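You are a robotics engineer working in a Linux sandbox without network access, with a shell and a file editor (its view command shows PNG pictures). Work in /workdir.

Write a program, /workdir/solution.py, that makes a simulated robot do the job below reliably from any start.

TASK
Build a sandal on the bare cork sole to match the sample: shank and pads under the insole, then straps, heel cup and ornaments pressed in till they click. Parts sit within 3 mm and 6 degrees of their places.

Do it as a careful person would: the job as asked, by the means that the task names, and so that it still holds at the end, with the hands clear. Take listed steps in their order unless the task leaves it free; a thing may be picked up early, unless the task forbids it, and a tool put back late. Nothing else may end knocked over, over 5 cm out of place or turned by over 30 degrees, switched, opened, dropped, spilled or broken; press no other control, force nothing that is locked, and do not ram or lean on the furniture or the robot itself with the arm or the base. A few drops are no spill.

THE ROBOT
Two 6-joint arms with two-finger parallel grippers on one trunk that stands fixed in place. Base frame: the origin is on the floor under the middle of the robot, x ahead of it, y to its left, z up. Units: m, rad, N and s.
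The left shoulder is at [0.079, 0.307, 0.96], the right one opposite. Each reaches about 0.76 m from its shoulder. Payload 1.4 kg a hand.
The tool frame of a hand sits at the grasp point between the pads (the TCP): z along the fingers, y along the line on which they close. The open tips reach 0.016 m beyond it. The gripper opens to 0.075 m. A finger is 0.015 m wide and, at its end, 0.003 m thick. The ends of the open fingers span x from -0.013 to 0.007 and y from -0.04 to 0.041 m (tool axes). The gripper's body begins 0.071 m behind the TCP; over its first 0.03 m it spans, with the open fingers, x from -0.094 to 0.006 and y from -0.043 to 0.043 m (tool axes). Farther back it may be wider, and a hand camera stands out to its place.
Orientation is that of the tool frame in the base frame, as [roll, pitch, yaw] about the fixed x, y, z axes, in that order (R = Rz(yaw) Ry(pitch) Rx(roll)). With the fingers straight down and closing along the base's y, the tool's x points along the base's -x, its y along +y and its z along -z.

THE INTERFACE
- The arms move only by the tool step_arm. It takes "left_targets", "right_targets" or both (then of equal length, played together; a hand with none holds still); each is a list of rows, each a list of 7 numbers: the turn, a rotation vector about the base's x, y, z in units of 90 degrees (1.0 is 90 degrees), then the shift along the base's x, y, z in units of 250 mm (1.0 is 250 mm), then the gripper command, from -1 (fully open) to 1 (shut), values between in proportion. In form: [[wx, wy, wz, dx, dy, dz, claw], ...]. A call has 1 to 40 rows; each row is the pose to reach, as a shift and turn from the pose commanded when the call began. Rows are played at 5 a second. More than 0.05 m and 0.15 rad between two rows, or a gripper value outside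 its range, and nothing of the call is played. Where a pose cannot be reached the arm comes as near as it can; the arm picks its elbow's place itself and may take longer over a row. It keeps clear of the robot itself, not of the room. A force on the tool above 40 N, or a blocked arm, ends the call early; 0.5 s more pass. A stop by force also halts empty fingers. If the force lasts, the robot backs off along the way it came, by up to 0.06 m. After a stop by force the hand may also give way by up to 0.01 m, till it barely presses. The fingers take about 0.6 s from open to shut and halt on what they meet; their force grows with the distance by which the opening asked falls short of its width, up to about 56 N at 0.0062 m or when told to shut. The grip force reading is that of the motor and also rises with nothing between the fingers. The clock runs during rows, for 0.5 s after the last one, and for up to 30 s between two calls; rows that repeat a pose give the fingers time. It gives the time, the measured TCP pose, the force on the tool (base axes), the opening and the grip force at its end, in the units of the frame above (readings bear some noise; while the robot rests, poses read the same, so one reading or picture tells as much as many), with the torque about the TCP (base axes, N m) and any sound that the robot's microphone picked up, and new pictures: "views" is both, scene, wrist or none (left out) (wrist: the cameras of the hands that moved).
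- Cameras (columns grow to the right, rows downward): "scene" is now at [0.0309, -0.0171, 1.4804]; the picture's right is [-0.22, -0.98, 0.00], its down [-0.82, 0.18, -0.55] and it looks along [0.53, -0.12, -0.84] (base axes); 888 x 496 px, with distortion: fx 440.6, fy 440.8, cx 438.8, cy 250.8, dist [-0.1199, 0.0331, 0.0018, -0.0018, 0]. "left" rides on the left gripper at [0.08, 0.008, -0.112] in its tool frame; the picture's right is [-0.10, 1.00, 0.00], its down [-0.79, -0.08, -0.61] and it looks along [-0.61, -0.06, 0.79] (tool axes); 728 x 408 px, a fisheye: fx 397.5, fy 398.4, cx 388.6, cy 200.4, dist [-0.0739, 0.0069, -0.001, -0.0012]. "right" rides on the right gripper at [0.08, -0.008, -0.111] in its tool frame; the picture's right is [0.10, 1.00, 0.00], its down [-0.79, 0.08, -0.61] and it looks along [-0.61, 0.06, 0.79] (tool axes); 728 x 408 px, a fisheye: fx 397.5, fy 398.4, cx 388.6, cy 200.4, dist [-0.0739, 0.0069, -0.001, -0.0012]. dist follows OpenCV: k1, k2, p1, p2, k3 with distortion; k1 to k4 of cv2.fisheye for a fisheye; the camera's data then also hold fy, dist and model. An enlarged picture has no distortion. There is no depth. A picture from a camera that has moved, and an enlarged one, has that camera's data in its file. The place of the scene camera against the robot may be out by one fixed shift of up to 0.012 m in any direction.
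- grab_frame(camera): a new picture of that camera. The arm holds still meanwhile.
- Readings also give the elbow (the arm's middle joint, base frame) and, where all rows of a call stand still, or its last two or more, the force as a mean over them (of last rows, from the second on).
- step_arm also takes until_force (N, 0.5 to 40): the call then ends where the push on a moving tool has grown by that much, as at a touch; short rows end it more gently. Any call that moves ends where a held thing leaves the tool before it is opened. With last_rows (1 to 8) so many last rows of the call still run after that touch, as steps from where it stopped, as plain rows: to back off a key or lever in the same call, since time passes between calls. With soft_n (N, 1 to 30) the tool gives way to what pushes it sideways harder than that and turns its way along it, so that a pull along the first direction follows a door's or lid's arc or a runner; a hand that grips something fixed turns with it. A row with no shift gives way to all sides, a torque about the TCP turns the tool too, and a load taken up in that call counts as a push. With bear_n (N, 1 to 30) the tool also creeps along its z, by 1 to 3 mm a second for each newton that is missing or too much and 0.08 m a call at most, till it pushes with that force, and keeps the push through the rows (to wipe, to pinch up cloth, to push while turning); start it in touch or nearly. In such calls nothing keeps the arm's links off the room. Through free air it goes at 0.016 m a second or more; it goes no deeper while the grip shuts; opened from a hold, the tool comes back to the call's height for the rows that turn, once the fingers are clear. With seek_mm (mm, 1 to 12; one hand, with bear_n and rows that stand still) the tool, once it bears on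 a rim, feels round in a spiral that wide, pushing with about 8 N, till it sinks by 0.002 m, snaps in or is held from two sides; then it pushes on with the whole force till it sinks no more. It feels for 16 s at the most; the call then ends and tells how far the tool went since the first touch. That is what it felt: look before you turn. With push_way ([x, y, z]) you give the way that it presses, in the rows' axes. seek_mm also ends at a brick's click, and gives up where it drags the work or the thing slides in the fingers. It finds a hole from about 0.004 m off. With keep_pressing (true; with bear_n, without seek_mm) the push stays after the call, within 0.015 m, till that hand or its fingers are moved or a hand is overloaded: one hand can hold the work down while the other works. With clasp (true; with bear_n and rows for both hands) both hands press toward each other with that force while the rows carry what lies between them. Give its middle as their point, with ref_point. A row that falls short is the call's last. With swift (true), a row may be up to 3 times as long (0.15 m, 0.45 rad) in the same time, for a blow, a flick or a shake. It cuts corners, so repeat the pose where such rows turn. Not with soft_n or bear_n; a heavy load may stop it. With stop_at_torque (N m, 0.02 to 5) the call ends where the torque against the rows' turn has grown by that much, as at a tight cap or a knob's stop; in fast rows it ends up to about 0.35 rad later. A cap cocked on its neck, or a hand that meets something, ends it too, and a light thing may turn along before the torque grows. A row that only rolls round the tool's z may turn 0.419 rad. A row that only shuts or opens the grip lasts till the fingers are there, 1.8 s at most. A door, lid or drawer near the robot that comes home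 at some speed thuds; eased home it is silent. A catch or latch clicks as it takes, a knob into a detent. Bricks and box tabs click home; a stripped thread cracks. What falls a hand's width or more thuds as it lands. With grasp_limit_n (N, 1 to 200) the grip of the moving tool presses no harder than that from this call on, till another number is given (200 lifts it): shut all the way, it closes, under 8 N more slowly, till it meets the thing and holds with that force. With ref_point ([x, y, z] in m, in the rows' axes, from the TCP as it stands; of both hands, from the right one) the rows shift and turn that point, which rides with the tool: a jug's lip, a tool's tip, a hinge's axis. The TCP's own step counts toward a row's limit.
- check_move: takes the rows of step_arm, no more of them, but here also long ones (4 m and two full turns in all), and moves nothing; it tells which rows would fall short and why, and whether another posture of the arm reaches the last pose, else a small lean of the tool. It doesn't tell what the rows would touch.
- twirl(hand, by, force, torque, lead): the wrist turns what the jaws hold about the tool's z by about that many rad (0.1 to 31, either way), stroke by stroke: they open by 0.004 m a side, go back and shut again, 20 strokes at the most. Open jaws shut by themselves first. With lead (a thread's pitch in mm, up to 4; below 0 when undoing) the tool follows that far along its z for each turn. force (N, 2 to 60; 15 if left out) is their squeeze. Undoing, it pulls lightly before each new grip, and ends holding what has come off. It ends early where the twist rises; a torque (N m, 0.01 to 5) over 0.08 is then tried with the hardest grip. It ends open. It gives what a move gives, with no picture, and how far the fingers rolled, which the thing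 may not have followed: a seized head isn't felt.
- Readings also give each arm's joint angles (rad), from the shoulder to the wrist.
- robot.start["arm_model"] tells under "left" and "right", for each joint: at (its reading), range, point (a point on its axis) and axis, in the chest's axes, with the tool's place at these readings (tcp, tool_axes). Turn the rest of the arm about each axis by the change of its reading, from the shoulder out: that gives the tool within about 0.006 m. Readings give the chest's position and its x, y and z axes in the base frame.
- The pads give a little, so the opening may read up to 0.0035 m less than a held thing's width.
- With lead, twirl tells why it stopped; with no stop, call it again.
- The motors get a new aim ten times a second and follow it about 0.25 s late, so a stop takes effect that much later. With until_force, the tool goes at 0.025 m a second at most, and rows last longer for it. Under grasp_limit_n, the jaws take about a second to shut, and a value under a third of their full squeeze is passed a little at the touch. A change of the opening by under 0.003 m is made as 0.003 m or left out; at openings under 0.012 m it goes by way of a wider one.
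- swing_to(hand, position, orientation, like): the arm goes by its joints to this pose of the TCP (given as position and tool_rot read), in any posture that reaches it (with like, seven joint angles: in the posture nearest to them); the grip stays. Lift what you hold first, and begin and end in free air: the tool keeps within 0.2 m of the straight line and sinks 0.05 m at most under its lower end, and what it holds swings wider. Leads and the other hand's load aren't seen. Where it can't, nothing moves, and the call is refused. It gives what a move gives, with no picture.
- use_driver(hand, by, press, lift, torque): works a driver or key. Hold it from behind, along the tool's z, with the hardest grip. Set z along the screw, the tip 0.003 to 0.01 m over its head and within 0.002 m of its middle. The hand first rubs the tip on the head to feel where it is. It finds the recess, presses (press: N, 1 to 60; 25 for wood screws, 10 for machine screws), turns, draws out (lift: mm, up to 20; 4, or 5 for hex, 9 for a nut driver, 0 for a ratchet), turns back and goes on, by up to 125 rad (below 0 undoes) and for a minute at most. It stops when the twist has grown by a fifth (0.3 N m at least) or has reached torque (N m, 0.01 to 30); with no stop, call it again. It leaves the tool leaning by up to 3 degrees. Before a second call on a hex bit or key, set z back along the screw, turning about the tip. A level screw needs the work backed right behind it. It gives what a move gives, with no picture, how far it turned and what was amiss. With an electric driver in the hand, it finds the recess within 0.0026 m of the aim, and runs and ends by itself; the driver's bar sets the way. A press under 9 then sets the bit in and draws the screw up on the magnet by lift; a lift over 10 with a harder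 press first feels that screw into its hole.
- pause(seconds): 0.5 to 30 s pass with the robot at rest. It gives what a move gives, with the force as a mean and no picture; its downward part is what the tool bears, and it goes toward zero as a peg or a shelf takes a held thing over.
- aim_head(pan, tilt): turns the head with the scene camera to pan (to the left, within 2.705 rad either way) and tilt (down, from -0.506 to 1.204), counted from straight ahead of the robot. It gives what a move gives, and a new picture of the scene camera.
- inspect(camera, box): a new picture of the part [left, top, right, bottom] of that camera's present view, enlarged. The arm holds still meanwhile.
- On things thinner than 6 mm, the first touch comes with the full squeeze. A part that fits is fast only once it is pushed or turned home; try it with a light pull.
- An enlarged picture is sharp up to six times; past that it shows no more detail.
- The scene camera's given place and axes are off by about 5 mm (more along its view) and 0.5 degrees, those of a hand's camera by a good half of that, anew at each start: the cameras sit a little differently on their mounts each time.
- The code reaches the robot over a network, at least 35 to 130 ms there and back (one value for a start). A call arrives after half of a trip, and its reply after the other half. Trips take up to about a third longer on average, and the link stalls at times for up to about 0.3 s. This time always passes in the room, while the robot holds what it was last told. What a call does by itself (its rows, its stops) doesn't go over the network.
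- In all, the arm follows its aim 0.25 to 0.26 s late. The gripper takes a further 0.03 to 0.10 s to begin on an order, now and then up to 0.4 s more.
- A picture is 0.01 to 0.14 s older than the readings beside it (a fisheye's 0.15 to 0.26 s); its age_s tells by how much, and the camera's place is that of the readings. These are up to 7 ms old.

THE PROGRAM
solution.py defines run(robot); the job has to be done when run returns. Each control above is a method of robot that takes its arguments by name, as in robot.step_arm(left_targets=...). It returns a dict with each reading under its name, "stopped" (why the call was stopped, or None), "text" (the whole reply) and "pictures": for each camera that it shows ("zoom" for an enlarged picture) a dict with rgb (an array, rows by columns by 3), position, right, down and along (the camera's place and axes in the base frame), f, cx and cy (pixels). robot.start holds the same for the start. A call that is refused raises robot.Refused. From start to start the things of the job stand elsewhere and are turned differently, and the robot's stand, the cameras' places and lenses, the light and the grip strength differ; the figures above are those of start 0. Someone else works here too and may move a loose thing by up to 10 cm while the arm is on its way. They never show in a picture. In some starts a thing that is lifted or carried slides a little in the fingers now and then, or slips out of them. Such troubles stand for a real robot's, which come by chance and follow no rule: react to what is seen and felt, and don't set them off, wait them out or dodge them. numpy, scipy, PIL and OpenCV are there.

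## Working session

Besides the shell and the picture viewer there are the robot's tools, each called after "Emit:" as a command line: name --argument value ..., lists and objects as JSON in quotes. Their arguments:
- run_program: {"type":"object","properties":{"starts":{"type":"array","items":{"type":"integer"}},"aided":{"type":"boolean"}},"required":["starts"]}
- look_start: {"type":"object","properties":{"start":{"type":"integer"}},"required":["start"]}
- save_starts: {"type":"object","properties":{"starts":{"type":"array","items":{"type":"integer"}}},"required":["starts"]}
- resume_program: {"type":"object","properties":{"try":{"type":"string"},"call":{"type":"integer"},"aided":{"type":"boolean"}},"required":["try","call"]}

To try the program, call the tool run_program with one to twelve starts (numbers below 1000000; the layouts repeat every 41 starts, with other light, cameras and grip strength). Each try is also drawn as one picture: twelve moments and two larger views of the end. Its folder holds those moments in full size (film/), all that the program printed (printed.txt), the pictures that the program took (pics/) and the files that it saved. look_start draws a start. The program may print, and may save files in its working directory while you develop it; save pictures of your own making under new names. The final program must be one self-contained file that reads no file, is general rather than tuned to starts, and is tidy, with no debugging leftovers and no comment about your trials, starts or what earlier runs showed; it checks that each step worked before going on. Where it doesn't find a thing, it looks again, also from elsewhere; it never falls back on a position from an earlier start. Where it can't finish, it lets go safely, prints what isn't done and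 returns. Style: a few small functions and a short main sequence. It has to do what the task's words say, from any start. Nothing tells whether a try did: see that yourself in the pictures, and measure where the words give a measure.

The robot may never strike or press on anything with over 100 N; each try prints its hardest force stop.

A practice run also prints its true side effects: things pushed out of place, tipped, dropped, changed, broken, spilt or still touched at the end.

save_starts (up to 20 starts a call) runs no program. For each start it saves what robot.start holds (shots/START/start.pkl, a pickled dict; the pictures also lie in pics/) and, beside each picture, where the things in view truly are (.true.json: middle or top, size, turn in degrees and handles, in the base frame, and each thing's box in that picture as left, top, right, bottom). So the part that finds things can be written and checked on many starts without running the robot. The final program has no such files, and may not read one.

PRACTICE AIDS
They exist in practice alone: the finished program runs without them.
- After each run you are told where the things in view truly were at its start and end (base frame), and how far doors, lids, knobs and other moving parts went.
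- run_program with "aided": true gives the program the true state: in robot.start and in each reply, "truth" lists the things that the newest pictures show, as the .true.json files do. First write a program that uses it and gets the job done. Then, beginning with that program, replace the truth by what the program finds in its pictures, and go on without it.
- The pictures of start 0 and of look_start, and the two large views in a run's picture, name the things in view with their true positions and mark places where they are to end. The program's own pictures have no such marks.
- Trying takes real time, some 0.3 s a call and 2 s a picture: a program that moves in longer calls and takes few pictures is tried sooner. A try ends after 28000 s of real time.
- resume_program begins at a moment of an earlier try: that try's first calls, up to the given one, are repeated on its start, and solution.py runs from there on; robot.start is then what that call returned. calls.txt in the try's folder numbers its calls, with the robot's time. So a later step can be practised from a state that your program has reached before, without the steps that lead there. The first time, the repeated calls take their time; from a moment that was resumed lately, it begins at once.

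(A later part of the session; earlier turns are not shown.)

```bash
cd /workdir; cat src/50_arm.py src/60_plan.py
```

```text
# ---------------------------------------------------------------- the arms

UPPER_ARM, FOREARM, FOREARM_BEND, WRIST = 0.264, np.hypot(0.245, 0.06), np.arctan2(0.06, 0.245), 0.074
WRIST_TO_TCP = np.array([0.044, 0, 0.1663])
JOINT_LIMITS = np.array([[-1.7, -1.536, 0.035, -1.536, -1.536, -2.059], [1.7, 2.059, 3.054, 1.536, 1.536, 2.059]])
LAGS = np.outer([-1, 1], [5, 15, 10, 8, 8, 6]) * 1e-3
STIFFNESS = np.array([80, 80, 80, 10, 10, 10.0])
TUCKED = np.array([0, -0.55, 2.0, 1.45, 0, 0])
MIDWAY = np.array([0, 0.53, 1.55, 1.05, 0, 0])
OPEN = 75
CLICKS = {"snap": 1, "pop": -1}


class Trouble(Exception):
    """A step did not go as planned."""


class Missing(Trouble):
    """A thing was looked for everywhere in vain."""


MISHAPS = (Trouble, ValueError, IndexError, cv2.error)


class Arm:
    """Joints: base yaw, shoulder, elbow, wrist pitch, wrist yaw and roll."""

    def __init__(self, side):
        self.side, self.outward = side, 1 if side == "left" else -1
        self.base = np.array([0.06, 0.3 * self.outward, 0.96])

    def chain(self, joints):
        """The tool's pose, and a point on each joint's axis, and those axes."""
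        yaw, shoulder, elbow, pitch, swing, roll = np.moveaxis(joints, -1, 0)
        heading, slope = turn(2, yaw), shoulder + elbow - np.pi / 2
        rises = np.stack([0 * yaw, np.pi / 2 - shoulder, FOREARM_BEND - slope, -slope - pitch], -1)[..., None]
        links = (np.cos(rises) * heading[..., None, :, 0] + np.sin(rises) * UP) * [[0.02], [UPPER_ARM], [FOREARM], [WRIST]]
        points = self.base + np.concatenate([0 * links[..., :1, :], links, 0 * links[..., :1, :]], -2).cumsum(-2)
        pitched = heading @ turn(1, slope + pitch)
        R = pitched @ turn(2, swing) @ turn(0, roll) @ turn(1, np.pi / 2)
        axes = np.stack([heading[..., 2], *[heading[..., 1]] * 3, pitched[..., 2], R[..., 2]], -2)
        return pose(R, points[..., 5, :] + R @ WRIST_TO_TCP), points, axes

    def forward(self, joints):
        return self.chain(joints)[0]

    def jacobian(self, joints, point):
        _, points, axes = self.chain(joints)
        return np.c_[np.cross(axes, point - points), axes].T

    def inverse(self, T):
        """Joints for a pose of the tool, and by how much they keep from their limits and the elbow from being straight."""
        R = T[..., :3, :3]
        x, y, z = np.moveaxis(T[..., :3, 3] - R @ WRIST_TO_TCP - self.base, -1, 0)
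        yaw = np.arctan2(y, x)
        M = turn(2, -yaw) @ R @ turn(1, -np.pi / 2)
        down = np.arctan2(-M[..., 2, 0], M[..., 0, 0])
        r, z = np.hypot(x, y) - 0.02 - WRIST * np.cos(down), z + WRIST * np.sin(down)
        d = np.hypot(r, z)
        shoulder = np.arctan2(r, z) - np.arccos(np.clip((UPPER_ARM ** 2 + d ** 2 - FOREARM ** 2) / (2 * UPPER_ARM * d), -1, 1))
        slope = FOREARM_BEND - np.arctan2(z - UPPER_ARM * np.cos(shoulder), r - UPPER_ARM * np.sin(shoulder))
        joints = np.stack([yaw, shoulder, slope - shoulder + np.pi / 2, down - slope,
                           np.arcsin(np.clip(M[..., 1, 0], -1, 1)), np.arctan2(-M[..., 1, 2], M[..., 1, 1])], -1)
        room = np.minimum(joints - JOINT_LIMITS[0], JOINT_LIMITS[1] - joints).min(-1)
        return joints, np.minimum(room, joints[..., 2] - FOREARM_BEND - 0.27)


class Rig:
    """The robot's controls. Keeps the latest readings, and the sounds of parts that snap in or pop out."""

    def __init__(self, robot):
        self.robot, self.readings, self.clicks = robot, dict(robot.start), []

    def __call__(self, control, **arguments):
        try:
            reply = getattr(self.robot, control)(**arguments)
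        except self.robot.Refused as refusal:
            raise Trouble(f"the robot refused: {refusal}") from refusal
        self.readings.update(reply)
        self.clicks += [CLICKS[sound] for sound in reply.get("heard", "").split(", ") if sound in CLICKS]
        return reply

    def clicked(self, since):
        """Whether the last that was heard, after so many clicks, was a part snapping home."""
        return self.clicks[since:][-1:] == [1]


class Hand(Arm):
    """Moves one arm. Its joints truly stand at their readings plus offsets, which its camera finds."""

    def __init__(self, rig, side):
        super().__init__(side)
        self.rig, self.nominal, self.offsets, self.opening = rig, Arm(side), np.zeros(6), OPEN
        self.aim, self.lags = self.joints, LAGS
        self.held = self.grasp = self.hold = self.origin = None
        self.tried, self.failed = [], []
        self.lens = rig.readings["pictures"][side]
        self.mount = inv(self.read_pose) @ Picture(self.lens).T

    def adjust(self, offsets):
        """Takes on these offsets; in a middling posture they turn the tool without shifting it."""
        self.offsets = offsets
        self.base = self.nominal.base + (self.nominal.forward(MIDWAY) - self.nominal.forward(MIDWAY + offsets))[:3, 3]

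    def reading(self, name):
        return self.rig.readings[f"{self.side}_{name}"]

    @property
    def width(self):
        return self.reading("width") / MM

    @property
    def read_pose(self):
        return pose(Rotation.from_euler("xyz", self.reading("tool_rot")).as_matrix(), self.reading("position"))

    @property
    def joints(self):
        yaw, shoulder, _, elbow, pitch, swing, roll = self.reading("joint angles")
        rough = np.array([-yaw * self.outward, shoulder, elbow, pitch, (swing - np.pi / 2) * self.outward, -roll * self.outward])
        T, weights = self.nominal.forward(rough), np.repeat([7, 0.7], 3)
        A = self.nominal.jacobian(rough, T[:3, 3]) * weights[:, None]
        return rough + self.offsets + np.linalg.solve(A.T @ A + np.eye(6), A.T @ (weights * gap(self.read_pose, T)))

    @property
    def tool(self):
        return self.forward(self.joints)

    def synchronise(self):
        """Makes the commanded pose a known one."""
        T = self.read_pose
        self.aim = self.nominal.inverse(T)[0]
        self.rig("swing_to", hand=self.side, position=T[:3, 3].tolist(), orientation=list(self.reading("tool_rot")))

    def rows_to(self, corners, pace):
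        """Joint positions along straight lines from the present aim through these, at most pace metres apart."""
        path = [self.aim + self.offsets]
        for corner in corners:
            tools = self.forward(np.linspace(path[-1], corner, 11))
            steps = inv(tools[:-1]) @ tools[1:]
            size = np.linalg.norm(np.r_[steps[:, :3, 3], 0.32 * rotvec(steps)], axis=1).max()
            path += list(np.linspace(path[-1], corner, int(10 * size / pace) + 2)[1:])
        return path[1:]

    def play(self, path, **options):
        """Commands these joint positions, in rows that are short enough; tells whether that went without a stop."""
        path = [np.clip(joints - self.offsets, *JOINT_LIMITS + [[0.01], [-0.01]]) + self.offsets for joints in path]
        while path := self.rows_to(path, 0.046):
            aims, path = np.array(path[:20]) - self.offsets, path[20:]
            start, claw = self.forward(self.aim), 1 - 2 * self.opening / OPEN
            steps = [gap(T, start) for T in self.forward(aims)]
            rows = [np.r_[d[3:] / (np.pi / 2), d[:3] / 0.25, claw].tolist() for d in steps]
            reply, self.aim = self.rig("step_arm", **{f"{self.side}_targets": rows}, **options), aims[-1]
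            if reply["stopped"] or "out of reach" in reply["text"]:
                self.synchronise()
            if "left the tool" in reply["text"]:
                raise Trouble("it slipped out of the fingers")
            if reply["stopped"]:
                return False
        return True

    def go(self, *corners, pace=0.04, free=True):
        """Moves through these joint positions, aiming past the last for a moment by as much as the joints trail."""
        sense = np.clip((corners[-1] - (corners[-2] if len(corners) > 1 else self.joints)) / 0.001, -1, 1)
        shares = (1 + np.outer([-1, 1], sense)) / 2
        path = self.rows_to([*corners[:-1], corners[-1] + (shares * self.lags).sum(0)], pace)
        if not self.play(path + path[-1:] * 2 + [corners[-1] + self.lags.mean(0)]):
            raise Trouble("the arm was stopped")
        short = (corners[-1] - self.joints) * np.abs(sense) * free
        if np.linalg.norm(self.jacobian(self.joints, self.tool[:3, 3]) @ short * np.repeat([1, 0.25], 3)) > 0.025:
            self.play(self.rows_to([self.joints - 0.3 * short], pace))
            raise Trouble("the arm is held up")
        learnt = (0.3 + 0.4 * shares) * np.clip(short, -0.012, 0.012) * (self.joints[2] > 0.7)
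        self.lags = np.clip(self.lags + learnt, LAGS - 0.014, LAGS + 0.014)

    def reach(self, *tools, free=True):
        """Moves the tool through these poses nearby."""
        self.go(*self.inverse(np.array(tools))[0], pace=0.01 if free else 0.004, free=free)

    def grip(self, opening, **options):
        self.opening = opening
        return self.play([self.aim + self.offsets] * 2, **options)

    def push(self, tool, point, force, rows=2):
        """Aims so far past a pose of the tool that it bears with this force on a point."""
        joints = self.inverse(tool)[0]
        aim = joints + self.lags.mean(0) + np.array(force) @ self.jacobian(joints, point)[:3] / STIFFNESS
        self.play(list(np.linspace(self.aim + self.offsets, aim, rows + 1)[1:]) + [aim] * 2)

    def look(self, points):
        """An enlarged picture that takes in these points, as far as they lie in the clear part of the view."""
        eye = self.tool @ self.mount
        pixels = np.clip(raw_pixels(self.lens, apply(inv(eye), points)), (120, 15), (660, 300))
        low, high = pixels.min(0) - 14, pixels.max(0) + 14
        side = np.clip((high - low).max(), 130, 400)
        corner = np.clip((low + high - side) / 2, 0, np.array(self.lens["rgb"].shape[1::-1]) - side)
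        shot = self.rig("inspect", camera=self.side, box=np.r_[corner, corner + side].astype(int).tolist())["pictures"]["zoom"]
        return Picture(shot, eye)


# ---------------------------------------------------------------- planning

LEANS, STANDOFF = range(-50, 51, 10), 0.035
STOP_TILTS = {**dict.fromkeys(UPPERS, (0, 90)), **{name: TILTS[name][1:2] for name in STUDS}}
HALF_TURNS = {"heel cup": (120,), "buckle": (75, 82), **dict.fromkeys(STUDS, (90,))}
SIGHT_LINE = np.linspace((80, 0, -112), (45, 0, -35), 4) * MM


@functools.lru_cache(maxsize=80)
def hand_balls(opening):
    """Balls (x, y, z, radius) that stand for the gripper, in the tool frame."""
    depths = np.r_[16:-24:-4, -24:-63:-9.5]
    front, back, inner, outer = (np.interp(-depths, -np.array(FINGER_RINGS)[:, 0], v) for v in np.array(FINGER_RINGS).T[1:])
    edges = [(front, outer), (back, np.minimum(outer, inner + 3)), ((front + back) / 2, outer / 2 + 1)]
    balls = [np.c_[x, side * (opening / 2 + y), depths, (16 - depths) / 20] for x, y in edges for side in (-1, 1)]
    balls.append(np.c_[tips(opening) / MM, np.zeros(4)])
    balls.append([(-92, side * (opening / 2 + y), -54, 2) for side in (-1, 1) for y in (4, 16, 28)])
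    balls.append([(x, y, -75, 12) for x in (-88, -44, 0) for y in np.linspace(-1, 1, 5) * max(35, opening / 2 + 15)])
    balls.append([(85, 0, -115, 23), (45, 0, -115, 24), (-44, 0, -115, 38), (-44, 0, -155, 38)])
    return np.concatenate(balls) * MM


class Room:
    """Distances to the things on the table, to the wall, to the furniture beside the table and to the robot's plate."""
    CELL, LAYERS = 0.002, 80

    def __init__(self, table, things):
        self.table, self.corner = table, np.r_[table[0] - 0.04, TABLE_Z]
        heights = np.zeros(((TABLE_SIZE + 0.08) / self.CELL).astype(int))
        for solid, T in things:
            points = (apply(T, solid.skin[0]) - self.corner) / self.CELL
            cells = np.clip(np.rint(points[:, :2]).astype(int), 0, np.array(heights.shape) - 1)
            np.maximum.at(heights, tuple(cells.T), points[:, 2] - 1)
        layers = [np.full(heights.shape, 0.06, np.float32)]
        for k in range(self.LAYERS):
            across = (cv2.distanceTransform((heights <= k).astype(np.uint8), cv2.DIST_L2, 3) - 0.5) * self.CELL
            layers.append(np.minimum(across, layers[-1] + 0.8 * self.CELL))
        self.field = np.stack(layers[1:], -1)

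    def distances(self, points):
        """From the things, from the surroundings and from the table's top."""
        x, y, z = np.moveaxis(points, -1, 0)
        cells = np.clip(np.rint((points - self.corner) / self.CELL).astype(int), 0, np.array(self.field.shape) - 1)
        things = self.field[tuple(np.moveaxis(cells, -1, 0))] + np.maximum(z - TABLE_Z - self.LAYERS * self.CELL, 0)
        inside = np.minimum(y - self.table[0, 1], self.table[1, 1] - y)
        beside = np.minimum(np.max([inside + 0.06, z - 0.975, 0.13 - x], 0), np.max([inside + 0.12, z - 1.25, 0.27 - x], 0))
        plate = np.hypot(np.maximum(x - 0.16, 0), np.maximum(np.abs(z - 0.84) - 0.045, 0)) - 0.002
        return np.array([things, np.min([beside, self.table[1, 0] - x, plate], 0), z - TABLE_Z])

    def distance(self, points):
        return self.distances(points)[:2].min(0)

    def clearances(self, arm, joints, balls):
        """The least of each of those distances for an arm in these postures."""
        T, points, axes = arm.chain(joints)
        links = np.stack([points[:, 2], points[:, 2:4].mean(1), points[:, 3], points[:, 4] + 0.062 * axes[:, 4],
                          points[:, 4] - 0.04 * axes[:, 4]], 1)
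        centres = np.concatenate([apply(T, balls[:, :3]), links], 1).astype(np.float32)
        return (self.distances(centres) - np.r_[balls[:, 3], 0.055, 0.05, 0.05, 0.04, 0.04]).min(-1)

    def clearance(self, arm, joints, balls):
        """Least distance of an arm from everything but the table, and its least height over that."""
        things, around, height = self.clearances(arm, joints, balls)
        return np.minimum(things, around), height


class Grasp:
    """A way to hold a part: the tool's pose in the part's frame, and the width between the fingers (mm)."""

    def __init__(self, name, flip, centre, axis, lean, ahead=-UP, spare=5, floor=None, wall=False, pinch=None, cost=0.0,
                 final=True):
        self.cost, self.final, self.width = cost, final, np.inf
        for _ in range(4 if wall else 1):
            y = unit(np.array(axis, float))
            z = Rotation.from_rotvec(y * np.radians(lean)).apply(unit(ahead - y * (y @ ahead)))
            R = np.c_[np.cross(y, z) * flip, y * flip, z]
            self.T = pose(R, (np.array(centre) - 13 * z) * MM)
            if floor is not None:
                self.T[2, 3] += floor * MM - apply(self.T, tips(0))[:, 2].min()
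            held = self.between(name, 20 if wall else 80)
            if len(held) < 12:
                return
            if wall:
                normal = R @ np.linalg.svd(held - held.mean(0), full_matrices=False)[2][2]
                axis = normal * np.sign(normal @ y)
< truncated lines 287-314 >
... 47, 51, 53) if z < 0.5 * line[:, 1].max()]
    walls = [(i, line[i, 1], slant) for i in np.linspace(1, len(line) // 2, 5).astype(int) for slant in range(-45, 46, 15)]
    for (i, z, slant), side in itertools.product(legs + walls, (1, -1)):
        yield dict(centre=(line[i, 0], side * (edge - (edge / 2 - 3 if slant > 30 else 9)), z), lean=side * slant, wall=True,
                   axis=(normals[i, 0], 0, normals[i, 1]), ahead=np.array([0, -side, 0]), spare=6, final=False)


def cup_grasps(_):
    """Across both sides, where a press bears on all tabs alike; across the front, to stand it up; or by the rim."""
    for y, lean in itertools.product((11, 14, 17, 20), LEANS):
        yield dict(centre=(0, y, 38), axis=(1, 0, 0), lean=lean, pinch=CUP_MIDDLE)
    for lean in range(-180, 46, 15):
        yield dict(centre=(0, 35, 24), axis=(1, 0, 0), lean=lean, final=False)
    wall = curve(mirrored(CUP_WALL), 29)
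    for i, lean in itertools.product((2, 5, 8, 11, 14, 17, 20, 23, 26), range(-75, 76, 15)):
        yield dict(centre=wall[i] - 8 * UP, axis=(*normals_of(wall)[i], 0), lean=lean, spare=4, wall=True, cost=2,
                   final=7 < i < 21)


def round_grasps(name):
    """With the lowest corner of the pads at the middle; and from all sides, for a stud that has fallen over."""
    for lean in range(0, 56, 5):
        c, s = np.cos(np.radians(lean)), np.sin(np.radians(lean))
        aside = 7.7 * c - 4.2 * s - np.interp(lean, (0, 15, 30, 55), (7.7, 3.7, 1.8, -1))
        yield dict(centre=(0, aside, 0), axis=(1, 0, 0), lean=lean, floor=5.3 if name in STUDS else 3.3)
    for lean, corner in itertools.product(range(0, 181, 15) if name in STUDS else (), (-5.3, 5.3)):
        centre = turn(0, np.radians(lean)) @ (0, corner, 1.5) + 8 * UP
        yield dict(centre=centre, axis=(1, 0, 0), lean=lean, cost=0.5, final=False)


def flat_grasps(name):
    """Square to the part's sides; or askew, where there is no other way to reach it."""
    centre, floor, axes = {"shank": ((0, 0, 0), 1.5, (0,)), "forefoot pad": ((0, 0, 0), 3.3, (90, 0, 35, -35)),
                           "insole": ((-2, -18, 0), -4.5, (1.7,)), "buckle": ((0, 0, 0), 2.4, (90, 0, 65, -65))}[name]
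    for (rank, yaw), lean in itertools.product(enumerate(axes), (-57, *LEANS, 57)):
        yield dict(centre=centre, axis=turn(2, np.radians(yaw))[:, 0], lean=lean, cost=1.5 * rank, final=rank < 2,
                   floor=0.3 if name == "buckle" and rank else floor)
    if name == "shank":
        for y, slope, lean in itertools.product((-27, 27), (-30, -20, -10, 10, 20, 30), (-25, 0, 25)):
            yield dict(centre=(0, y, 1), axis=turn(1, np.radians(slope))[:, 0], lean=lean, cost=abs(slope) / 10, final=False)
    elif name == "buckle":
        for lean, corner in itertools.product(range(-180, 180, 15), (-4, 0, 4)):
            yield dict(centre=turn(0, np.radians(lean)) @ (0, corner, 1.5) + UP, axis=(1, 0, 0), lean=lean, cost=2, final=False)
    elif name == "insole":
        for lean in (-40, -30, *range(-20, 21, 5), 30, 40):
            yield dict(centre=centre, axis=(1, 0.03, 0), lean=lean, floor=0.6, cost=2 + abs(lean) / 5)
        for slope, lean in itertools.product((-12, -6, 6, 12), (-20, 0, 20)):
            yield dict(centre=(-2, -18, -abs(slope) / 2), axis=(1, 0.03, np.radians(slope)), lean=lean, cost=3, final=False)


@functools.cache
def grasps_of(name):
    ways = strap_grasps if name in ARCHES else cup_grasps if name in UPPERS else round_grasps if name in ROUND else flat_grasps
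    grasps = [Grasp(name, flip, **way) for way in ways(name) for flip in (1, -1)]
    return [grasp for grasp in grasps if grasp.width < OPEN - 4]


def grazing(tools, least):
    """By how much the camera's view of the fingers is less steep than this."""
    return np.maximum(least - tools[..., 2, :3] @ unit(SIGHT_LINE[0]), 0)


def seating_cost(name, grasp):
    """Cost of seeing the part and its seat from a low angle; infinite for a grasp that cannot seat it."""
    return grazing(grasp.T, 0.6) * (30 if name == "insole" else 10) if grasp.final else np.inf


def posture_costs(arm, room, tools, opening):
    """Cost of bringing the tool to each of these poses; infinite where that cannot be done."""
    costs, can = np.full(len(tools), np.inf), np.flatnonzero(tools[:, 2, 2] < -0.5)
    joints, play = arm.inverse(tools[can])
    can, joints, play = (v[play > 0.06] for v in (can, joints, play))
    hover, hover_play = arm.inverse(backed(tools[can], STANDOFF + 0.005))
    play = np.min([play, hover_play, arm.inverse(raised(tools[can], 0.02))[1]], 0)
    can, joints, hover, play = (v[play > 0.04] for v in (can, joints, hover, play))
    if len(can):
        free, height = room.clearance(arm, joints, hand_balls(opening))
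        free = np.minimum(free, room.clearance(arm, hover, hand_balls(opening)[-4:])[0])
        cramped = 0.006 / np.maximum(free, 2e-4) - 5000 * np.minimum(free, 0) + 0.001 / np.maximum(height, 1e-4)
        strained = 4 * (1 + tools[can, 2, 2]) + 0.08 / play + np.interp(joints[:, 2], (0.5, 0.8, 1.1, 1.4), (9, 3, 0.8, 0))
        blinkered = 3 * np.clip(1 - room.distance(apply(tools[can], SIGHT_LINE)).min(1) / 0.035, 0, 1)
        costs[can] = np.where((free > -0.004) & (height > 0.0005), cramped + strained + blinkered, np.inf)
    return costs


def laid_down(name, poses, grip, opening):
    """Resting poses of a held part, leant and lifted just enough for the hand to clear the table, and what that costs."""
    _, first, kind = np.unique(poses[:, 2].round(4) + 0.0, axis=0, return_index=True, return_inverse=True)
    leans, balls = np.radians([0, -3, 3, -6, 6, -9, 9]), hand_balls(opening)
    turns = grip @ pose(turn(1, leans)) @ inv(grip)
    ways = poses[first, None] @ turns
    bottom = apply(ways, SOLIDS[name].points)[..., 2].min(-1)
    drop = np.maximum(bottom + 0.0015 - (apply(ways @ grip, balls[:, :3])[..., 2] - balls[:, 3]).min(-1), 0)
    costs = np.where(drop < 0.015, 25 * np.abs(leans) + 0.7 * drop / MM, np.inf)
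    best = (kind.ravel(), costs.argmin(1)[kind.ravel()])
    return pose(p=np.outer((TABLE_Z - bottom + drop)[best], UP)) @ poses @ turns[best[1]], costs[best]


def grasp_costs(arms, room, name, poses):
    """Costs by arm, grasp and pose of the part."""
    return np.array([[g.cost + posture_costs(arm, room, poses @ g.T, g.opening) for g in grasps_of(name)] for arm in arms])


def stop_costs(arms, room, name, poses):
    """Costs of putting the part down, and of taking it up, by arm, grasp and resting pose."""
    costs = np.full((2, len(arms), len(grasps_of(name)), len(poses)), np.inf, np.float32)
    for (a, arm), (g, grasp) in itertools.product(enumerate(arms), enumerate(grasps_of(name))):
        laid, awkward = laid_down(name, poses, grasp.T, grasp.opening)
        can = np.isfinite(awkward)
        costs[:, a, g, can] = grasp.cost + awkward[can] + posture_costs(arm, room, laid[can] @ grasp.T, grasp.opening)
        costs[1, a, g] += np.where(awkward > 0.65, np.inf, 12 * grazing(laid @ grasp.T, 0.4))
    return costs


def free_places(name, room, tilts):
    """Resting poses on free spots of the table, for a part to be put down and taken anew."""
    (x0, y0), (x1, y1) = room.table
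    spots = np.array([(x, y, TABLE_Z) for x in np.arange(max(x0 + 0.06, 0.26), min(x1 - 0.07, 0.58), 0.01)
                      for y in np.arange(max(y0 + 0.12, -0.5), min(y1 - 0.12, 0.5), 0.01)])
    free = room.distance(spots) - min(SOLIDS[name].radius, 0.042)
    merit, chosen = np.where(free > 0.008, np.minimum(free, 0.04), 0), []
    while merit.max() > 0 and len(chosen) < 36:
        chosen.append(spots[merit.argmax()])
        merit[np.linalg.norm(spots - chosen[-1], axis=1) < 0.055] = 0
    poses = [lying(name, tilt, x, y, yaw) for x, y, _ in chosen for tilt in tilts for yaw in yaws_of(name, tilt, 20)]
    poses = np.reshape(poses, (-1, 4, 4))
    points = apply(poses, few(SOLIDS[name].skin[0]))
    return poses[(room.distance(points).min(1) > 0.008) & ((points[..., :2] > room.table[0]) & (points[..., :2] < room.table[1])).all((1, 2))]


class Plan:
    """What the rest of a part's way to its seat costs, by arm and grasp, directly or by way of stops on the table."""

    def __init__(self, arms, name, T, seat_pose, room):
        self.arms, self.name, self.room, self.twins = arms, name, room, twins_of(name)
        self.half_turns = HALF_TURNS.get(name, ()) if T[2, 2] < -0.3 else ()
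        self.stops = self.onward = None
        self.seats = shift(0, 0, 0.012 if name in INLAYS else 0.005) @ seat_pose @ self.twins
        self.ahead = 2 * grasp_costs(arms, room, name, self.seats).min(2) + [seating_cost(name, g) for g in grasps_of(name)]

    def consider_stops(self):
        """Works out in which poses the part can be put down, and the cost from each onward."""
        if self.stops is None:
            places = free_places(self.name, self.room, STOP_TILTS.get(self.name, (0,)) + self.half_turns)
            twins = self.twins[::12 if self.name in STUDS else 2 if self.name in ROUND else 1]
            self.stops = (places[:, None] @ twins).reshape(-1, 4, 4)
            down, up = stop_costs(self.arms, self.room, self.name, self.stops)
            if self.half_turns:
                rests = np.array([settled(self.name, T) @ twins for T in places]).reshape(-1, 4, 4)
                up = stop_costs(self.arms, self.room, self.name, rests)[1]
            for _ in range(3):
                onward = (up + self.ahead[..., None]).min((0, 1)).reshape(-1, len(twins)).min(1)
                self.onward = 6 + np.repeat(onward, len(twins))
                self.ahead = np.minimum(self.ahead, (down + self.onward).min(2, initial=np.inf))

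    def options(self, T, room, habit, askew):
        """The best of the ways to take the part at T: its whole cost, its own share of that, arm, grasp and tool pose."""
        grasps, rest = grasps_of(self.name), (afloat if perched(self.name, T) else settled)(self.name, T)
        tools = np.array([(rest @ self.twins[:, None] @ grasp.entries(askew)).reshape(-1, 4, 4) for grasp in grasps])
        openings = [min(OPEN, grasp.opening + 8 * askew) for grasp in grasps]
        own = np.array([[grasp.cost + 4 * askew + posture_costs(arm, room, *way) for grasp, *way in zip(grasps, tools, openings)]
                        for arm in self.arms]) + 12 * grazing(tools, 0.4)
        if (own + self.ahead[..., None]).min() > 10.5:
            self.consider_stops()
        tools = T @ inv(rest) @ tools
        costs = own + self.ahead[..., None]
        for cost, arm in zip(costs, self.arms):
            hovers = arm.inverse(backed(tools, STANDOFF))[0]
            cost += habit * np.minimum(np.abs(hovers - arm.joints).max(-1), 0.6)
            cost += sum(4 * np.exp(-10 * np.square(hovers - joints).sum(-1)) for joints in arm.failed)
        a, g, k = np.unravel_index(costs.argmin(), costs.shape)
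        grasp = copy.copy(grasps[g])
        grasp.opening = openings[g]
        return costs[a, g, k], own[a, g, k], self.arms[a], grasp, tools[g, k]

    def choose(self, T, room, habit):
        """The best arm, grasp and tool pose for the part at T: by habit near the present posture, and unlike any that failed."""
        best = self.options(T, room, habit, False)
        if best[1] > 12 or np.isinf(best[0]):
            best = min(best, self.options(T, room, habit, True), key=lambda option: option[0])
        if np.isinf(best[0]):
            raise Trouble(f"no hand can get at the {self.name}")
        return best[2:]

    def goal(self, arm, grasp, grip):
        """Where to take the part, given the tool's true pose in its frame, and whether that is the seat."""
        opening = grasp.opening
        direct = 2 * posture_costs(arm, self.room, self.seats @ grip, opening) + seating_cost(self.name, grasp)
        if direct.min() > 9:
            self.consider_stops()
            poses, awkward = laid_down(self.name, self.stops, grip, opening)
            away = np.abs(arm.inverse(poses @ grip)[0] - arm.joints).max(-1)
            costs = posture_costs(arm, self.room, poses @ grip, opening) + awkward + self.onward + 0.3 * away
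            if costs.min(initial=np.inf) < direct.min():
                return poses[costs.argmin()], False
        if np.isinf(direct.min()):
            raise Trouble(f"there is no place for the {self.name}")
        return self.seats[direct.argmin()], True


def route(hand, goal, room, load=None):
    """Corners of a short, clear way to these joint positions. A load (points in the tool frame) stays over the table."""
    def lifts(joints):
        raised = [hand.inverse(shift(0, 0, h) @ hand.forward(joints)) for h in (0.03, 0.06, 0.1, 0.15)]
        return [joints] + [u for u, play in raised if play > 0.04]

    def drawn_in(joints, part):
        return joints + part * (TUCKED - joints) * [0, 1, 1, 1, 1, 0]

    start, best = hand.joints, (np.inf, None)
    balls = hand_balls(round(max(hand.width, hand.opening)))
    balls = balls if load is None else np.r_[balls, np.c_[load, np.zeros(len(load))]]
    for a, b, part in itertools.product(lifts(start), lifts(goal), (0, 0.25, 0.55, 1)):
        corners = np.array([start, a, drawn_in(a, part), drawn_in(b, part), b, goal])
        run = np.r_[0, np.cumsum(np.abs(np.diff(corners, axis=0)) @ [0.4, 0.4, 0.3, 0.2, 0.2, 0.08])]
        if run[-1] < best[0]:
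            at = np.linspace(0, run[-1], int(run[-1] / 0.015) + 2)
            path = np.stack([np.interp(at, run, joint) for joint in corners.T], 1)
            free = room.clearances(hand, path, balls).T
            ends = np.minimum(free[0], free[-1])
            margins = np.minimum((0.035, 0.025, 0.025), ends + (1, 0.01, 1))
            cost = run[-1] + 800 * (np.maximum(margins - free, 0) ** 2).sum() + 10 * (free < np.minimum(ends, 0.002) - 0.001).sum()
            if load is not None:
                cost += 2 * np.maximum(room.table[0] + 0.04 - hand.forward(path)[:, :2, 3], 0).sum()
            best = min(best, (cost, [c for c, step in zip(corners[1:], np.diff(run)) if step > 1e-6] or [goal]), key=lambda b: b[0])
    if best[0] > 20:
        raise Trouble("there is no clear way")
    return best[1]


def viewpoints(hand, room, point, near, far, height):
    """Joint positions, at least so high over the table, at which the hand's camera sees this point above the fingers."""
    middle, spread = np.array([0, 0.4, 1.5, 0.7, 0, 0]), np.array([1.4, 0.8, 1.0, 0.75, 0.6, 1.8])
    joints = middle + spread * np.random.default_rng(0).uniform(-1, 1, (120000, 6))
    local = apply(inv(hand.forward(joints) @ hand.mount), np.array([point]))[:, 0]
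    distance = np.linalg.norm(local, axis=1)
    joints = joints[(unit(local) @ unit(np.array([0, -0.17, 1])) > 0.993) & (distance > near) & (distance < far)]
    free, above = room.clearance(hand, joints, hand_balls(OPEN))
    tools = hand.forward(joints)
    return joints[(free > 0.04) & (above > height) & (tools[:, 2, 2] < -0.6) & ((tools @ hand.mount)[:, 2, 2] < -0.6)]
```

```bash
cd /workdir; cat src/70_bench.py src/80_work.py
```

```text
# ---------------------------------------------------------------- the bench

class Bench:
    """The hands, and what is known of where things are."""

    def __init__(self, robot):
        self.rig = Rig(robot)
        self.hands = [Hand(self.rig, side) for side in ("left", "right")]
        self.table, self.poses, self.built, self.strayed = None, {}, (), set()
        self.correction = np.eye(4)

    def solid(self, name):
        return sandal(self.built) if name == "sole" else SOLIDS[name]

    def things(self, *without):
        return [(self.solid(name), T) for name, T in self.poses.items() if name not in without]

    def room(self, *without):
        sunk = {name: shift(0, 0, -0.002 if name in ("block", "rest", "stand") else 0) @ T for name, T in self.poses.items()}
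        return Room(self.table, [(self.solid(name), T) for name, T in sunk.items() if name not in without])

    def in_view(self, hand, *without):
        """What the hand's camera may see besides these things."""
        near = [(solid, T) for solid, T in self.things(*without) if np.linalg.norm(T[:3, 3] - hand.tool[:3, 3]) < 0.35]
        held = [(SOLIDS[hand.held], hand.tool @ hand.hold)] if hand.held and hand.held not in without else []
        return near + held + [(fingers(round(hand.width, 1)), hand.tool)]

    def park(self, hand):
        goal = TUCKED + [1.1 * hand.outward, 0, 0, 0, 0, 0]
        if np.abs(hand.joints - goal).max() > 0.1:
            hand.go(*(route(hand, goal, self.room()) if self.poses else [np.r_[hand.joints[0], goal[1:]], goal]))

    def travel(self, hand, goal):
        """Takes a hand to these joint positions, with the other out of the way."""
        self.park(self.hands[hand is self.hands[0]])
        load = apply(hand.hold, few(SOLIDS[hand.held].skin[0])) if hand.held else None
        hand.go(*route(hand, goal, self.room(), load))


def overview(bench):
    """The table as seen from straight above, put together from enlarged pictures of the head's camera."""
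    for hand in bench.hands:
        bench.park(hand)
    lens = bench.rig("aim_head", pan=0.0, tilt=1.0)["pictures"]["scene"]
    shots = []
    for xs, ys in itertools.product(((0.12, 0.34), (0.33, 0.57), (0.56, 0.9)), ((-0.72, -0.23), (-0.24, 0.24), (0.23, 0.72))):
        corners = np.array(list(itertools.product(xs, ys, [TABLE_Z])))
        pixels = np.clip(raw_pixels(lens, apply(inv(Picture(lens).T), corners)), 0, lens["rgb"].shape[1::-1])
        box = np.r_[pixels.min(0), pixels.max(0)].astype(int).tolist()
        shots.append(bench.rig("inspect", camera="scene", box=box)["pictures"]["zoom"])
    return top_view(shots)


def loose(bench):
    return [name for name in SEATS if name not in bench.built]


def note(bench, found):
    """Takes down the poses of things that were found, and of the supports that some of them lie on."""
    for name, T in found.items():
        if perched(name, T):
            bench.poses[name] = T
            continue
        bench.poses[name] = T = settled(name, T)
        if name in SUPPORTS and T[2, 3] > TABLE_Z + 0.006 and name != "buckle":
            bench.poses.setdefault(SUPPORTS[name][0], raised(T, -SUPPORTS[name][1]))


def wanted(bench):
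    """The solids of all things that should be on the table."""
    held = [hand.held for hand in bench.hands]
    return {name: bench.solid(name) for name in ("sole", "sample", "stand", "sign", *loose(bench)) if name not in held}


def survey(bench, least=0.015):
    """Finds what the head's camera shows; what has not moved by so much keeps the place that is known for it."""
    view = overview(bench)
    if bench.table is None:
        bench.table = find_table(view)
    back = inv(bench.correction)
    found = Finder(view, bench.table + back[:2, 3]).search(wanted(bench), {name: back @ T for name, T in bench.poses.items()})
    for name, T in found.items():
        T = settled(name, bench.correction @ T)
        if name not in bench.poses or unseated(name, T, bench.poses[name]) > least:
            note(bench, {name: T})


def scan(bench, spot):
    """Looks down on a spot with a hand's camera for things that are missing, also on top of others."""
    room = bench.room()
    ways = [(unit(spot - (hand.forward(joints) @ hand.mount)[:3, 3])[2], hand, joints)
            for hand in bench.hands for joints in viewpoints(hand, room, spot, 0.25, 0.33, 0.12)]
    if ways:
        _, hand, joints = min(ways, key=lambda way: way[0])
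        hand.opening = OPEN
        bench.travel(hand, joints)
        picture = hand.look(spot + level(oblong(0.3, 0.3), 0))
        review(bench, hand, picture, list(bench.poses), 0.025)
        missing = {name: solid for name, solid in wanted(bench).items() if name not in bench.poses}
        found = Finder(picture, bench.table, bench.in_view(hand)).search(missing, {})
        trace("scan", spot * 100, {n: (middle_of(n, T) * 1e3).round() for n, T in found.items()})
        note(bench, found)


def fit_mount(hand, views):
    """Corrects the place of the hand's camera by where it shows the fingers: views are pictures with their openings."""
    T, info = np.eye(4), belief(np.eye(4), hand.mount, [0.002] * 3 + [0.005] * 3)
    for reach in (30, 20, 12, 8, 5, 3, 3):
        H, g = info.copy(), info @ gap(np.eye(4), T)
        for picture, width in views:
            picture = picture.placed(hand.mount)
            outline = Outline(picture, fingers(round(width, 1)), T)
            J, (offset, power) = slopes(picture, outline, T), outline.measure(picture, reach)
            w = np.clip(power / 0.6, 0, 1) ** 2 * ~outline.plain * (outline.points[:, 2] > -0.025) * min(1, outline.spacing / 12)
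            w /= ((1 + (offset / (0.5 * reach)) ** 2) * 0.25 * reach) ** 2
            H, g = H + J.T @ (w[:, None] * J), g + J.T @ (w * offset)
        T = nudged(T, np.linalg.solve(H, g))
    hand.mount = inv(T) @ hand.mount


def fit_offsets(bench, sightings, guess):
    """Joint offsets and the sole's pose that agree with all sightings: hand, joint readings, sole in the camera's frame."""
    def sole(x):
        return shift(*x[12:14], 0) @ guess @ pose(turn(2, x[14]))

    def errors(x):
        for hand, offsets in zip(bench.hands, x[:12].reshape(2, 6)):
            hand.adjust(offsets.copy())
        gaps = [gap(hand.forward(joints + hand.offsets) @ hand.mount @ seen, sole(x)) for hand, joints, seen in sightings]
        spreads = np.repeat([0.0015, 0.005] * len(gaps) + [0.01, 0.04] * 2 + [0.012], 3)
        return np.r_[np.ravel(gaps), x] / spreads

    x = least_squares(errors, np.zeros(15), loss="soft_l1", f_scale=2).x
    bench.poses["sole"] = sole(x)
    return errors(x)


def sight_sole(bench, hand):
    """Fits the sole, whose place is only roughly known, to a picture that shows the fingers too."""
    T, solid, own = bench.poses["sole"], bench.solid("sole"), bench.in_view(hand)[-1:]
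    picture = hand.look(np.r_[apply(T, solid.points), apply(hand.tool, fingers(hand.opening).points)])
    fit = Fit([(picture, own)], solid, T, belief(T, picture.T, [0.02] * 3 + [0.06] * 3), (30, 24, 16, 12, 8, 5, 3, 3),
              swung(picture, solid, T, 0.05, own), 900)
    trace("calibration", hand, picture, solid, fit, T, own)
    return picture, fit


def study(bench, hand, guess, sightings):
    """A hand looks at the sole and its own fingers from several sides. Gives the pictures with their openings."""
    fit_offsets(bench, sightings, guess)
    spots = viewpoints(hand, bench.room(), guess[:3, 3] + TOP * MM * UP, 0.2, 0.34, 0.09)
    apart, views = 10 + hand.forward(spots)[:, 2, 3], []
    for opening in (75, 20, 60, 35, 50, 75, 20, 60, 35):
        hand.opening, goal = opening, spots[apart.argmax()]
        apart = np.minimum(apart, np.linalg.norm((spots - goal) * [1.5, 1, 1, 1, 1, 0.5], axis=1))
        with contextlib.suppress(Trouble):
            bench.travel(hand, goal)
            picture, fit = sight_sole(bench, hand)
            if fit.quality > 0.5:
                views.append((picture.placed(hand.mount), hand.width))
                sightings.append((hand, hand.joints - hand.offsets, inv(picture.T) @ fit.T))
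                fit_offsets(bench, sightings, guess)
        if len(views) == 6:
            break
    return views


def calibrate(bench):
    """Learns where the hands truly are, and does so afresh if the sole was moved meanwhile."""
    for _ in range(3):
        guess, sightings = bench.poses["sole"], []
        views = {hand: study(bench, hand, guess, sightings) for hand in bench.hands}
        bench.poses["sole"] = guess
        survey(bench, 0.005)
        if bench.poses["sole"] is guess:
            break
    for hand in bench.hands:
        if len(views[hand]) < 3:
            raise Trouble("a hand's camera does not make out the sole")
        fit_mount(hand, views[hand])
    trace("residuals", fit_offsets(bench, sightings, guess)[:-15].reshape(-1, 6).std(0))
    moved_by = shift(bench.poses["sole"][:3, 3] - guess[:3, 3])
    bench.poses.update({name: moved_by @ T for name, T in bench.poses.items() if name != "sole"})
    bench.table, bench.correction = bench.table + moved_by[:2, 3], moved_by @ bench.correction


def trace(*what):
    pass


def reaches(picture, T, first):
    """Ever shorter distances (pixels) over which to look for edges near a pose, from so many millimetres down."""
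    return np.maximum(np.geomspace(first, 0.5, 5) * MM * picture.scale(T[:3, 3]), 3)


def doubtful(name, fit, least):
    """Whether a fit is too poor to trust; silver mirrors what is round it, and so shows fewer edges."""
    return fit.quality < least * (0.7 if name == "large stud" else 1)


def best_fit(fits, enough=0.85):
    """The first of these fits that is good enough, or else the best; a later one has to be clearly better."""
    best = None
    for fit in fits:
        best = fit if best is None or fit.quality > best.quality + 0.05 else best
        if best.quality > enough:
            break
    return best


def unevenness(picture, name, T, others):
    """How much the brightness varies where the flat underside of a stud would show."""
    radius, view = SOLIDS[name].high[0] / MM, inv(picture.T)
    points = apply(T, np.concatenate([level(circle(share * radius, n=40), STUD_PIN) for share in (0.5, 0.62, 0.74, 0.86)]) * MM)
    local = apply(view, points)
    depths = [solid.hit(view @ place, local[:, :2] / local[:, 2:])[0] for solid, place in [(SOLIDS[name], T), *others]]
    shown = np.min(depths, 0) > local[:, 2] - 0.3 * MM
    return np.ptp(np.percentile(picture.read(picture.pixels(points[None, shown]), 0.8)[..., 0], (10, 90))) if shown.any() else 1


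def refit(bench, hand, picture, name, reach, doubt=0.0):
    """Fits a thing that lies within reach (metres) of its known place to a hand's picture.
    Where the fit is worse than doubt, the thing may have come to lean on another or fallen over."""
    solid, known, others = bench.solid(name), bench.poses[name], bench.in_view(hand, name)
    middle, eye = middle_of(name, known), picture.T[:3, 3]

    def fitted(T, far=1.0, aloft=False):
        height = 0.005 if aloft else 0.002
        roll = 0.15 if aloft else 0.1 if name == "heel cup" or name not in ARCHES and T[2, 2] < 0.95 or T[2, 2] < -0.5 else 0.012
        weights, own = np.array([reach, reach, 2 * height]) ** -2, middle_of(name, T)
        ray = middle_of(name, swung(picture, solid, T, reach, others[-1:])) - eye
        start = shift(eye + far * ray * ((weights * ray) @ (own - eye)) / ((weights * ray) @ ray) - own) @ T
        prior = belief(T, shift(own), [0.01, 0.01, height, roll, roll, 0.1])
        return Fit([(picture, others)], solid, T, prior, reaches(picture, T, 3.5), start)

    fit = best_fit(fitted(known, far, perched(name, known)) for far in (1, 0.96, 1.04))
    if fit.quality < doubt:
        floors = {0.0, round(max(0, lowest(name, known)), 2)}
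        tilted = [fitted(shift(middle) @ pose(prop) @ shift(-middle) @ known, far, True) for prop in PROPS for far in (1, 1.05)]
        fallen = [fitted(lying(name, tilt, *middle[:2], yaw, floor), 1, floor > 0) for floor in floors if name in CARRIERS
                  for tilt in TILTS[name] for yaw in yaws_of(name, tilt, 30)]
        fit = max(fit, *tilted, *fallen, key=lambda f: f.quality + 0.08 * (f is fit) - 0.04 * (f in tilted))
    if doubt and name in STUDS:
        ways = [fit, fitted(fit.T @ pose(turn(0, np.pi), [0, 0, 16.2 * MM]), 1, perched(name, fit.T))]
        dome, pin = sorted(ways, key=lambda f: f.T[:3, 2] @ (middle - eye))
        trace("evenness", dome.quality, pin.quality, unevenness(picture, name, pin.T, others[-1:]) * 100)
        fit = pin if pin.quality - dome.quality > (0.12 if unevenness(picture, name, pin.T, others[-1:]) > 0.09 else -0.12) else dome
    trace(name, hand, picture, solid, fit, known, others)
    return fit


def review(bench, hand, picture, names, reach):
    """Corrects the places of those of these things that a hand's picture shows."""
    for name in names:
        middle = middle_of(name, bench.poses[name])
        if name not in ("block", "rest") and picture.shows(middle) and np.linalg.norm(middle - picture.T[:3, 3]) < 0.38:
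            fit = refit(bench, hand, picture, name, reach)
            if fit.quality > 0.65 and fit.seen > 100:
                note(bench, {name: fit.T})


def watch(bench, hand, name, reach, wide=False):
    """Looks at a loose part and notes where it is; a wide look notes its neighbours too."""
    points = apply(bench.poses[name], SOLIDS[name].points)
    margin = (0.09 if wide else reach) * np.array([[1, 0, 0], [-1, 0, 0], [0, 1, 0], [0, -1, 0]])
    picture = hand.look((few(points)[:, None] + margin).reshape(-1, 3))
    fit = refit(bench, hand, picture, name, reach, 0.88 if name in bench.strayed else 0.65)
    if doubtful(name, fit, 0.45 if name in bench.strayed else 0.55):
        raise Trouble(f"the {name} is not where it was")
    bench.poses[name] = fit.T
    if wide:
        review(bench, hand, picture, [other for other in bench.poses if other != name], reach)


# ---------------------------------------------------------------- taking and putting down

SQUEEZE = {"insole": 20, "heel pad": 20, "forefoot pad": 20}
SMALL = ("heel pad", "forefoot pad", *CARRIERS)


def approach(bench, name, plan):
    """Brings a hand close to the part and sees exactly where that lies. Gives the hand, the grasp and the tool's pose."""
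    last = None
    for habit in (1, 4, 20, 40, 80, 80):
        hand, grasp, tool = plan.choose(bench.poses[name], bench.room(name), habit)
        off = gap(backed(tool, STANDOFF), hand.tool)
        if hand is last and np.linalg.norm(off[:3]) < 0.006 and np.linalg.norm(off[3:]) < 0.06:
            return hand, grasp, tool
        hand.opening = grasp.opening if hand is last else max(grasp.opening, 60)
        hovers, play = hand.inverse(np.array([backed(tool, by) for by in (STANDOFF, 0.05, 0.07, 0.09)]))
        clear = (play > 0.03) & (bench.room().clearance(hand, hovers, hand_balls(hand.opening))[0] > 0.01)
        hand.tried = hovers[:1]
        bench.travel(hand, hovers[0 if hand is last else np.flatnonzero(clear).max(initial=0)])
        watch(bench, hand, name, 0.008 if hand is last else 0.025, wide=hand is not last)
        last = hand
    raise Trouble(f"the hand does not get to the {name}")


def held_points(hand):
    return apply(hand.tool @ hand.hold, few(SOLIDS[hand.held].points))


def check_hold(bench, hand, picture=None, spread=(0.001, 0.0003, 0.001, 0.01, 0.03, 0.01)):
    """Measures how the part sits between the fingers, where it may have slid. A small part's range takes a close look."""
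    name, tool, wide = hand.held, hand.tool, picture is not None
    picture, solid = picture or hand.look(held_points(hand)), (CLOSE_UP if hand.grasp.final else SOLIDS)[name]
    T, others, pads = tool @ hand.hold, bench.in_view(hand, name), tool @ shift(0, 0, 0.012)

    def fits():
        slack = belief(T, pads, (0.004, 0.0005, 0.004, 0.04, 0.15, 0.04))
        rough = (Fit([(picture, others)], SOLIDS[name], T, slack, reaches(picture, tool, 5),
                     swung(picture, SOLIDS[name], T, reach, others[-1:])).T for reach in (0.002, 0.012))
        for guess in itertools.chain([T], rough):
            yield Fit([(picture, others)], solid, guess, belief(guess, pads, spread), reaches(picture, tool, 2), count=800)

    fit = best_fit(fits())
    trace("hold " + name, hand, picture, solid, fit, T, others)
    if doubtful(name, fit, 0.4):
        raise Trouble(f"the {name} is not held as it should be")
    step, ray = middle_of(name, fit.T) - middle_of(name, T), unit(middle_of(name, T) - picture.T[:3, 3])
    slid = np.ptp(picture.pixels(apply(np.array([fit.T, T]), solid.points)), axis=0).max() / picture.scale(T[:3, 3])
    steady = wide and name in ("shank", *SMALL) and slid < 0.9 * MM
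    hand.hold = inv(tool) @ (shift(step - ray * (ray @ step)) @ T if steady else fit.T)
    if wide and name in SMALL and not steady:
        check_hold(bench, hand, spread=(0.004, 0.0005, 0.004, 0.04, 0.1, 0.04))


def feel(hand, name, T, tool):
    """The shift from where a part seems to lie to where it is felt: on its top, or for a stud on the table beside it."""
    ray = unit(middle_of(name, T) - (hand.tool @ hand.mount)[:3, 3])
    opening, height = (hand.opening, TABLE_Z + lowest(name, T)) if name in STUDS else (0, top_of(name, T)[2])
    hand.grip(opening)
    touch = raised(tool, height - apply(tool, tips(0))[:, 2].min())
    hand.reach(backed(raised(touch, 0.007), 0.015), raised(touch, 0.007))
    hand.reach(raised(touch, -0.005), free=False)
    rise = np.clip((hand.tool - touch)[2, 3], -0.006, 0.006)
    trace("felt", name, gap(hand.tool, touch)[:3] * 1000, hand.reading("ft_force"))
    hand.reach(raised(touch, rise + 0.006))
    return shift(rise * np.r_[ray[2] * ray[:2], 1])


def pick(bench, name, plan):
    hand, grasp, tool = approach(bench, name, plan)
    T, hand.opening = bench.poses[name], grasp.opening
    tilted = perched(name, T) or name not in STUDS and T[2, 2] < 0.99
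    if tilted or name in UPPERS or name == "shank" and not grasp.final:
        hand.reach(backed(tool, 0.02), tool)
    else:
        tool = feel(hand, name, T, tool) @ tool
        hand.grip(grasp.opening)
        hand.reach(tool)
    for _ in range(3):
        off = gap(tool, hand.tool)
        trace("at grasp", off * 1000)
        if -0.6 * MM < off[2] < 1.1 * MM and np.linalg.norm(off[:3]) < 2.2 * MM:
            break
        if off[2] < -8 * MM:
            hand.reach(raised(hand.tool, 0.02))
            raise Trouble("something is in the way of the fingers")
        hand.reach(tool)
    hand.held, hand.grasp, hand.origin = name, grasp, hand.tool
    hand.hold = shift((inv(hand.tool) @ tool)[:3, 3] * [1, 0, 1]) @ inv(grasp.T)
    del bench.poses[name]
    hand.grip(0, grasp_limit_n=SQUEEZE.get(name, 30))
    trace("gripped", name, hand.width, grasp.width, hand.reading("finger_force"))
    hand.reach(raised(tool, 0.025))
    check_hold(bench, hand, spread=(0.001, 0.0005, 0.001, 0.04, 0.04, 0.04))
    return hand


def let_go(hand):
    """Opens the fingers and draws them back; gives the pose at which the part was left."""
    T, tool = hand.tool @ hand.hold, hand.tool
    hand.push(tool, T[:3, 3], 0 * UP, 1)
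    hand.grip(max(hand.grasp.opening, 13))
    hand.held = None
    hand.reach(tool @ shift(0.008 * hand.grasp.away), tool @ shift(0.025 * hand.grasp.away))
    return T


def put_down(bench, hand, goal):
    name = hand.held
    bench.travel(hand, hand.inverse(raised(goal, 0.02) @ inv(hand.hold))[0])
    with contextlib.suppress(Trouble):
        check_hold(bench, hand)
    hand.reach(raised(goal, 0.005) @ inv(hand.hold), raised(goal, -0.003) @ inv(hand.hold), free=False)
    trace("put down", gap(hand.tool @ hand.hold, goal) * 1000)
    bench.poses[name] = settled(name, let_go(hand))
    bench.strayed |= {name} & set(CARRIERS)


def put_back(bench, hand):
    """Returns what the hand still holds to where it was taken from."""
    name = hand.held
    with contextlib.suppress(*MISHAPS):
        hand.grip(0)
        if hand.width > 1:
            hand.reach(raised(hand.tool, 0.015))
            bench.travel(hand, hand.inverse(raised(hand.origin, 0.02))[0])
            hand.reach(raised(hand.origin, 0.006), hand.origin, free=False)
    bench.poses[name] = hand.tool @ hand.hold
    with contextlib.suppress(*MISHAPS):
        let_go(hand)
    hand.held = None
```

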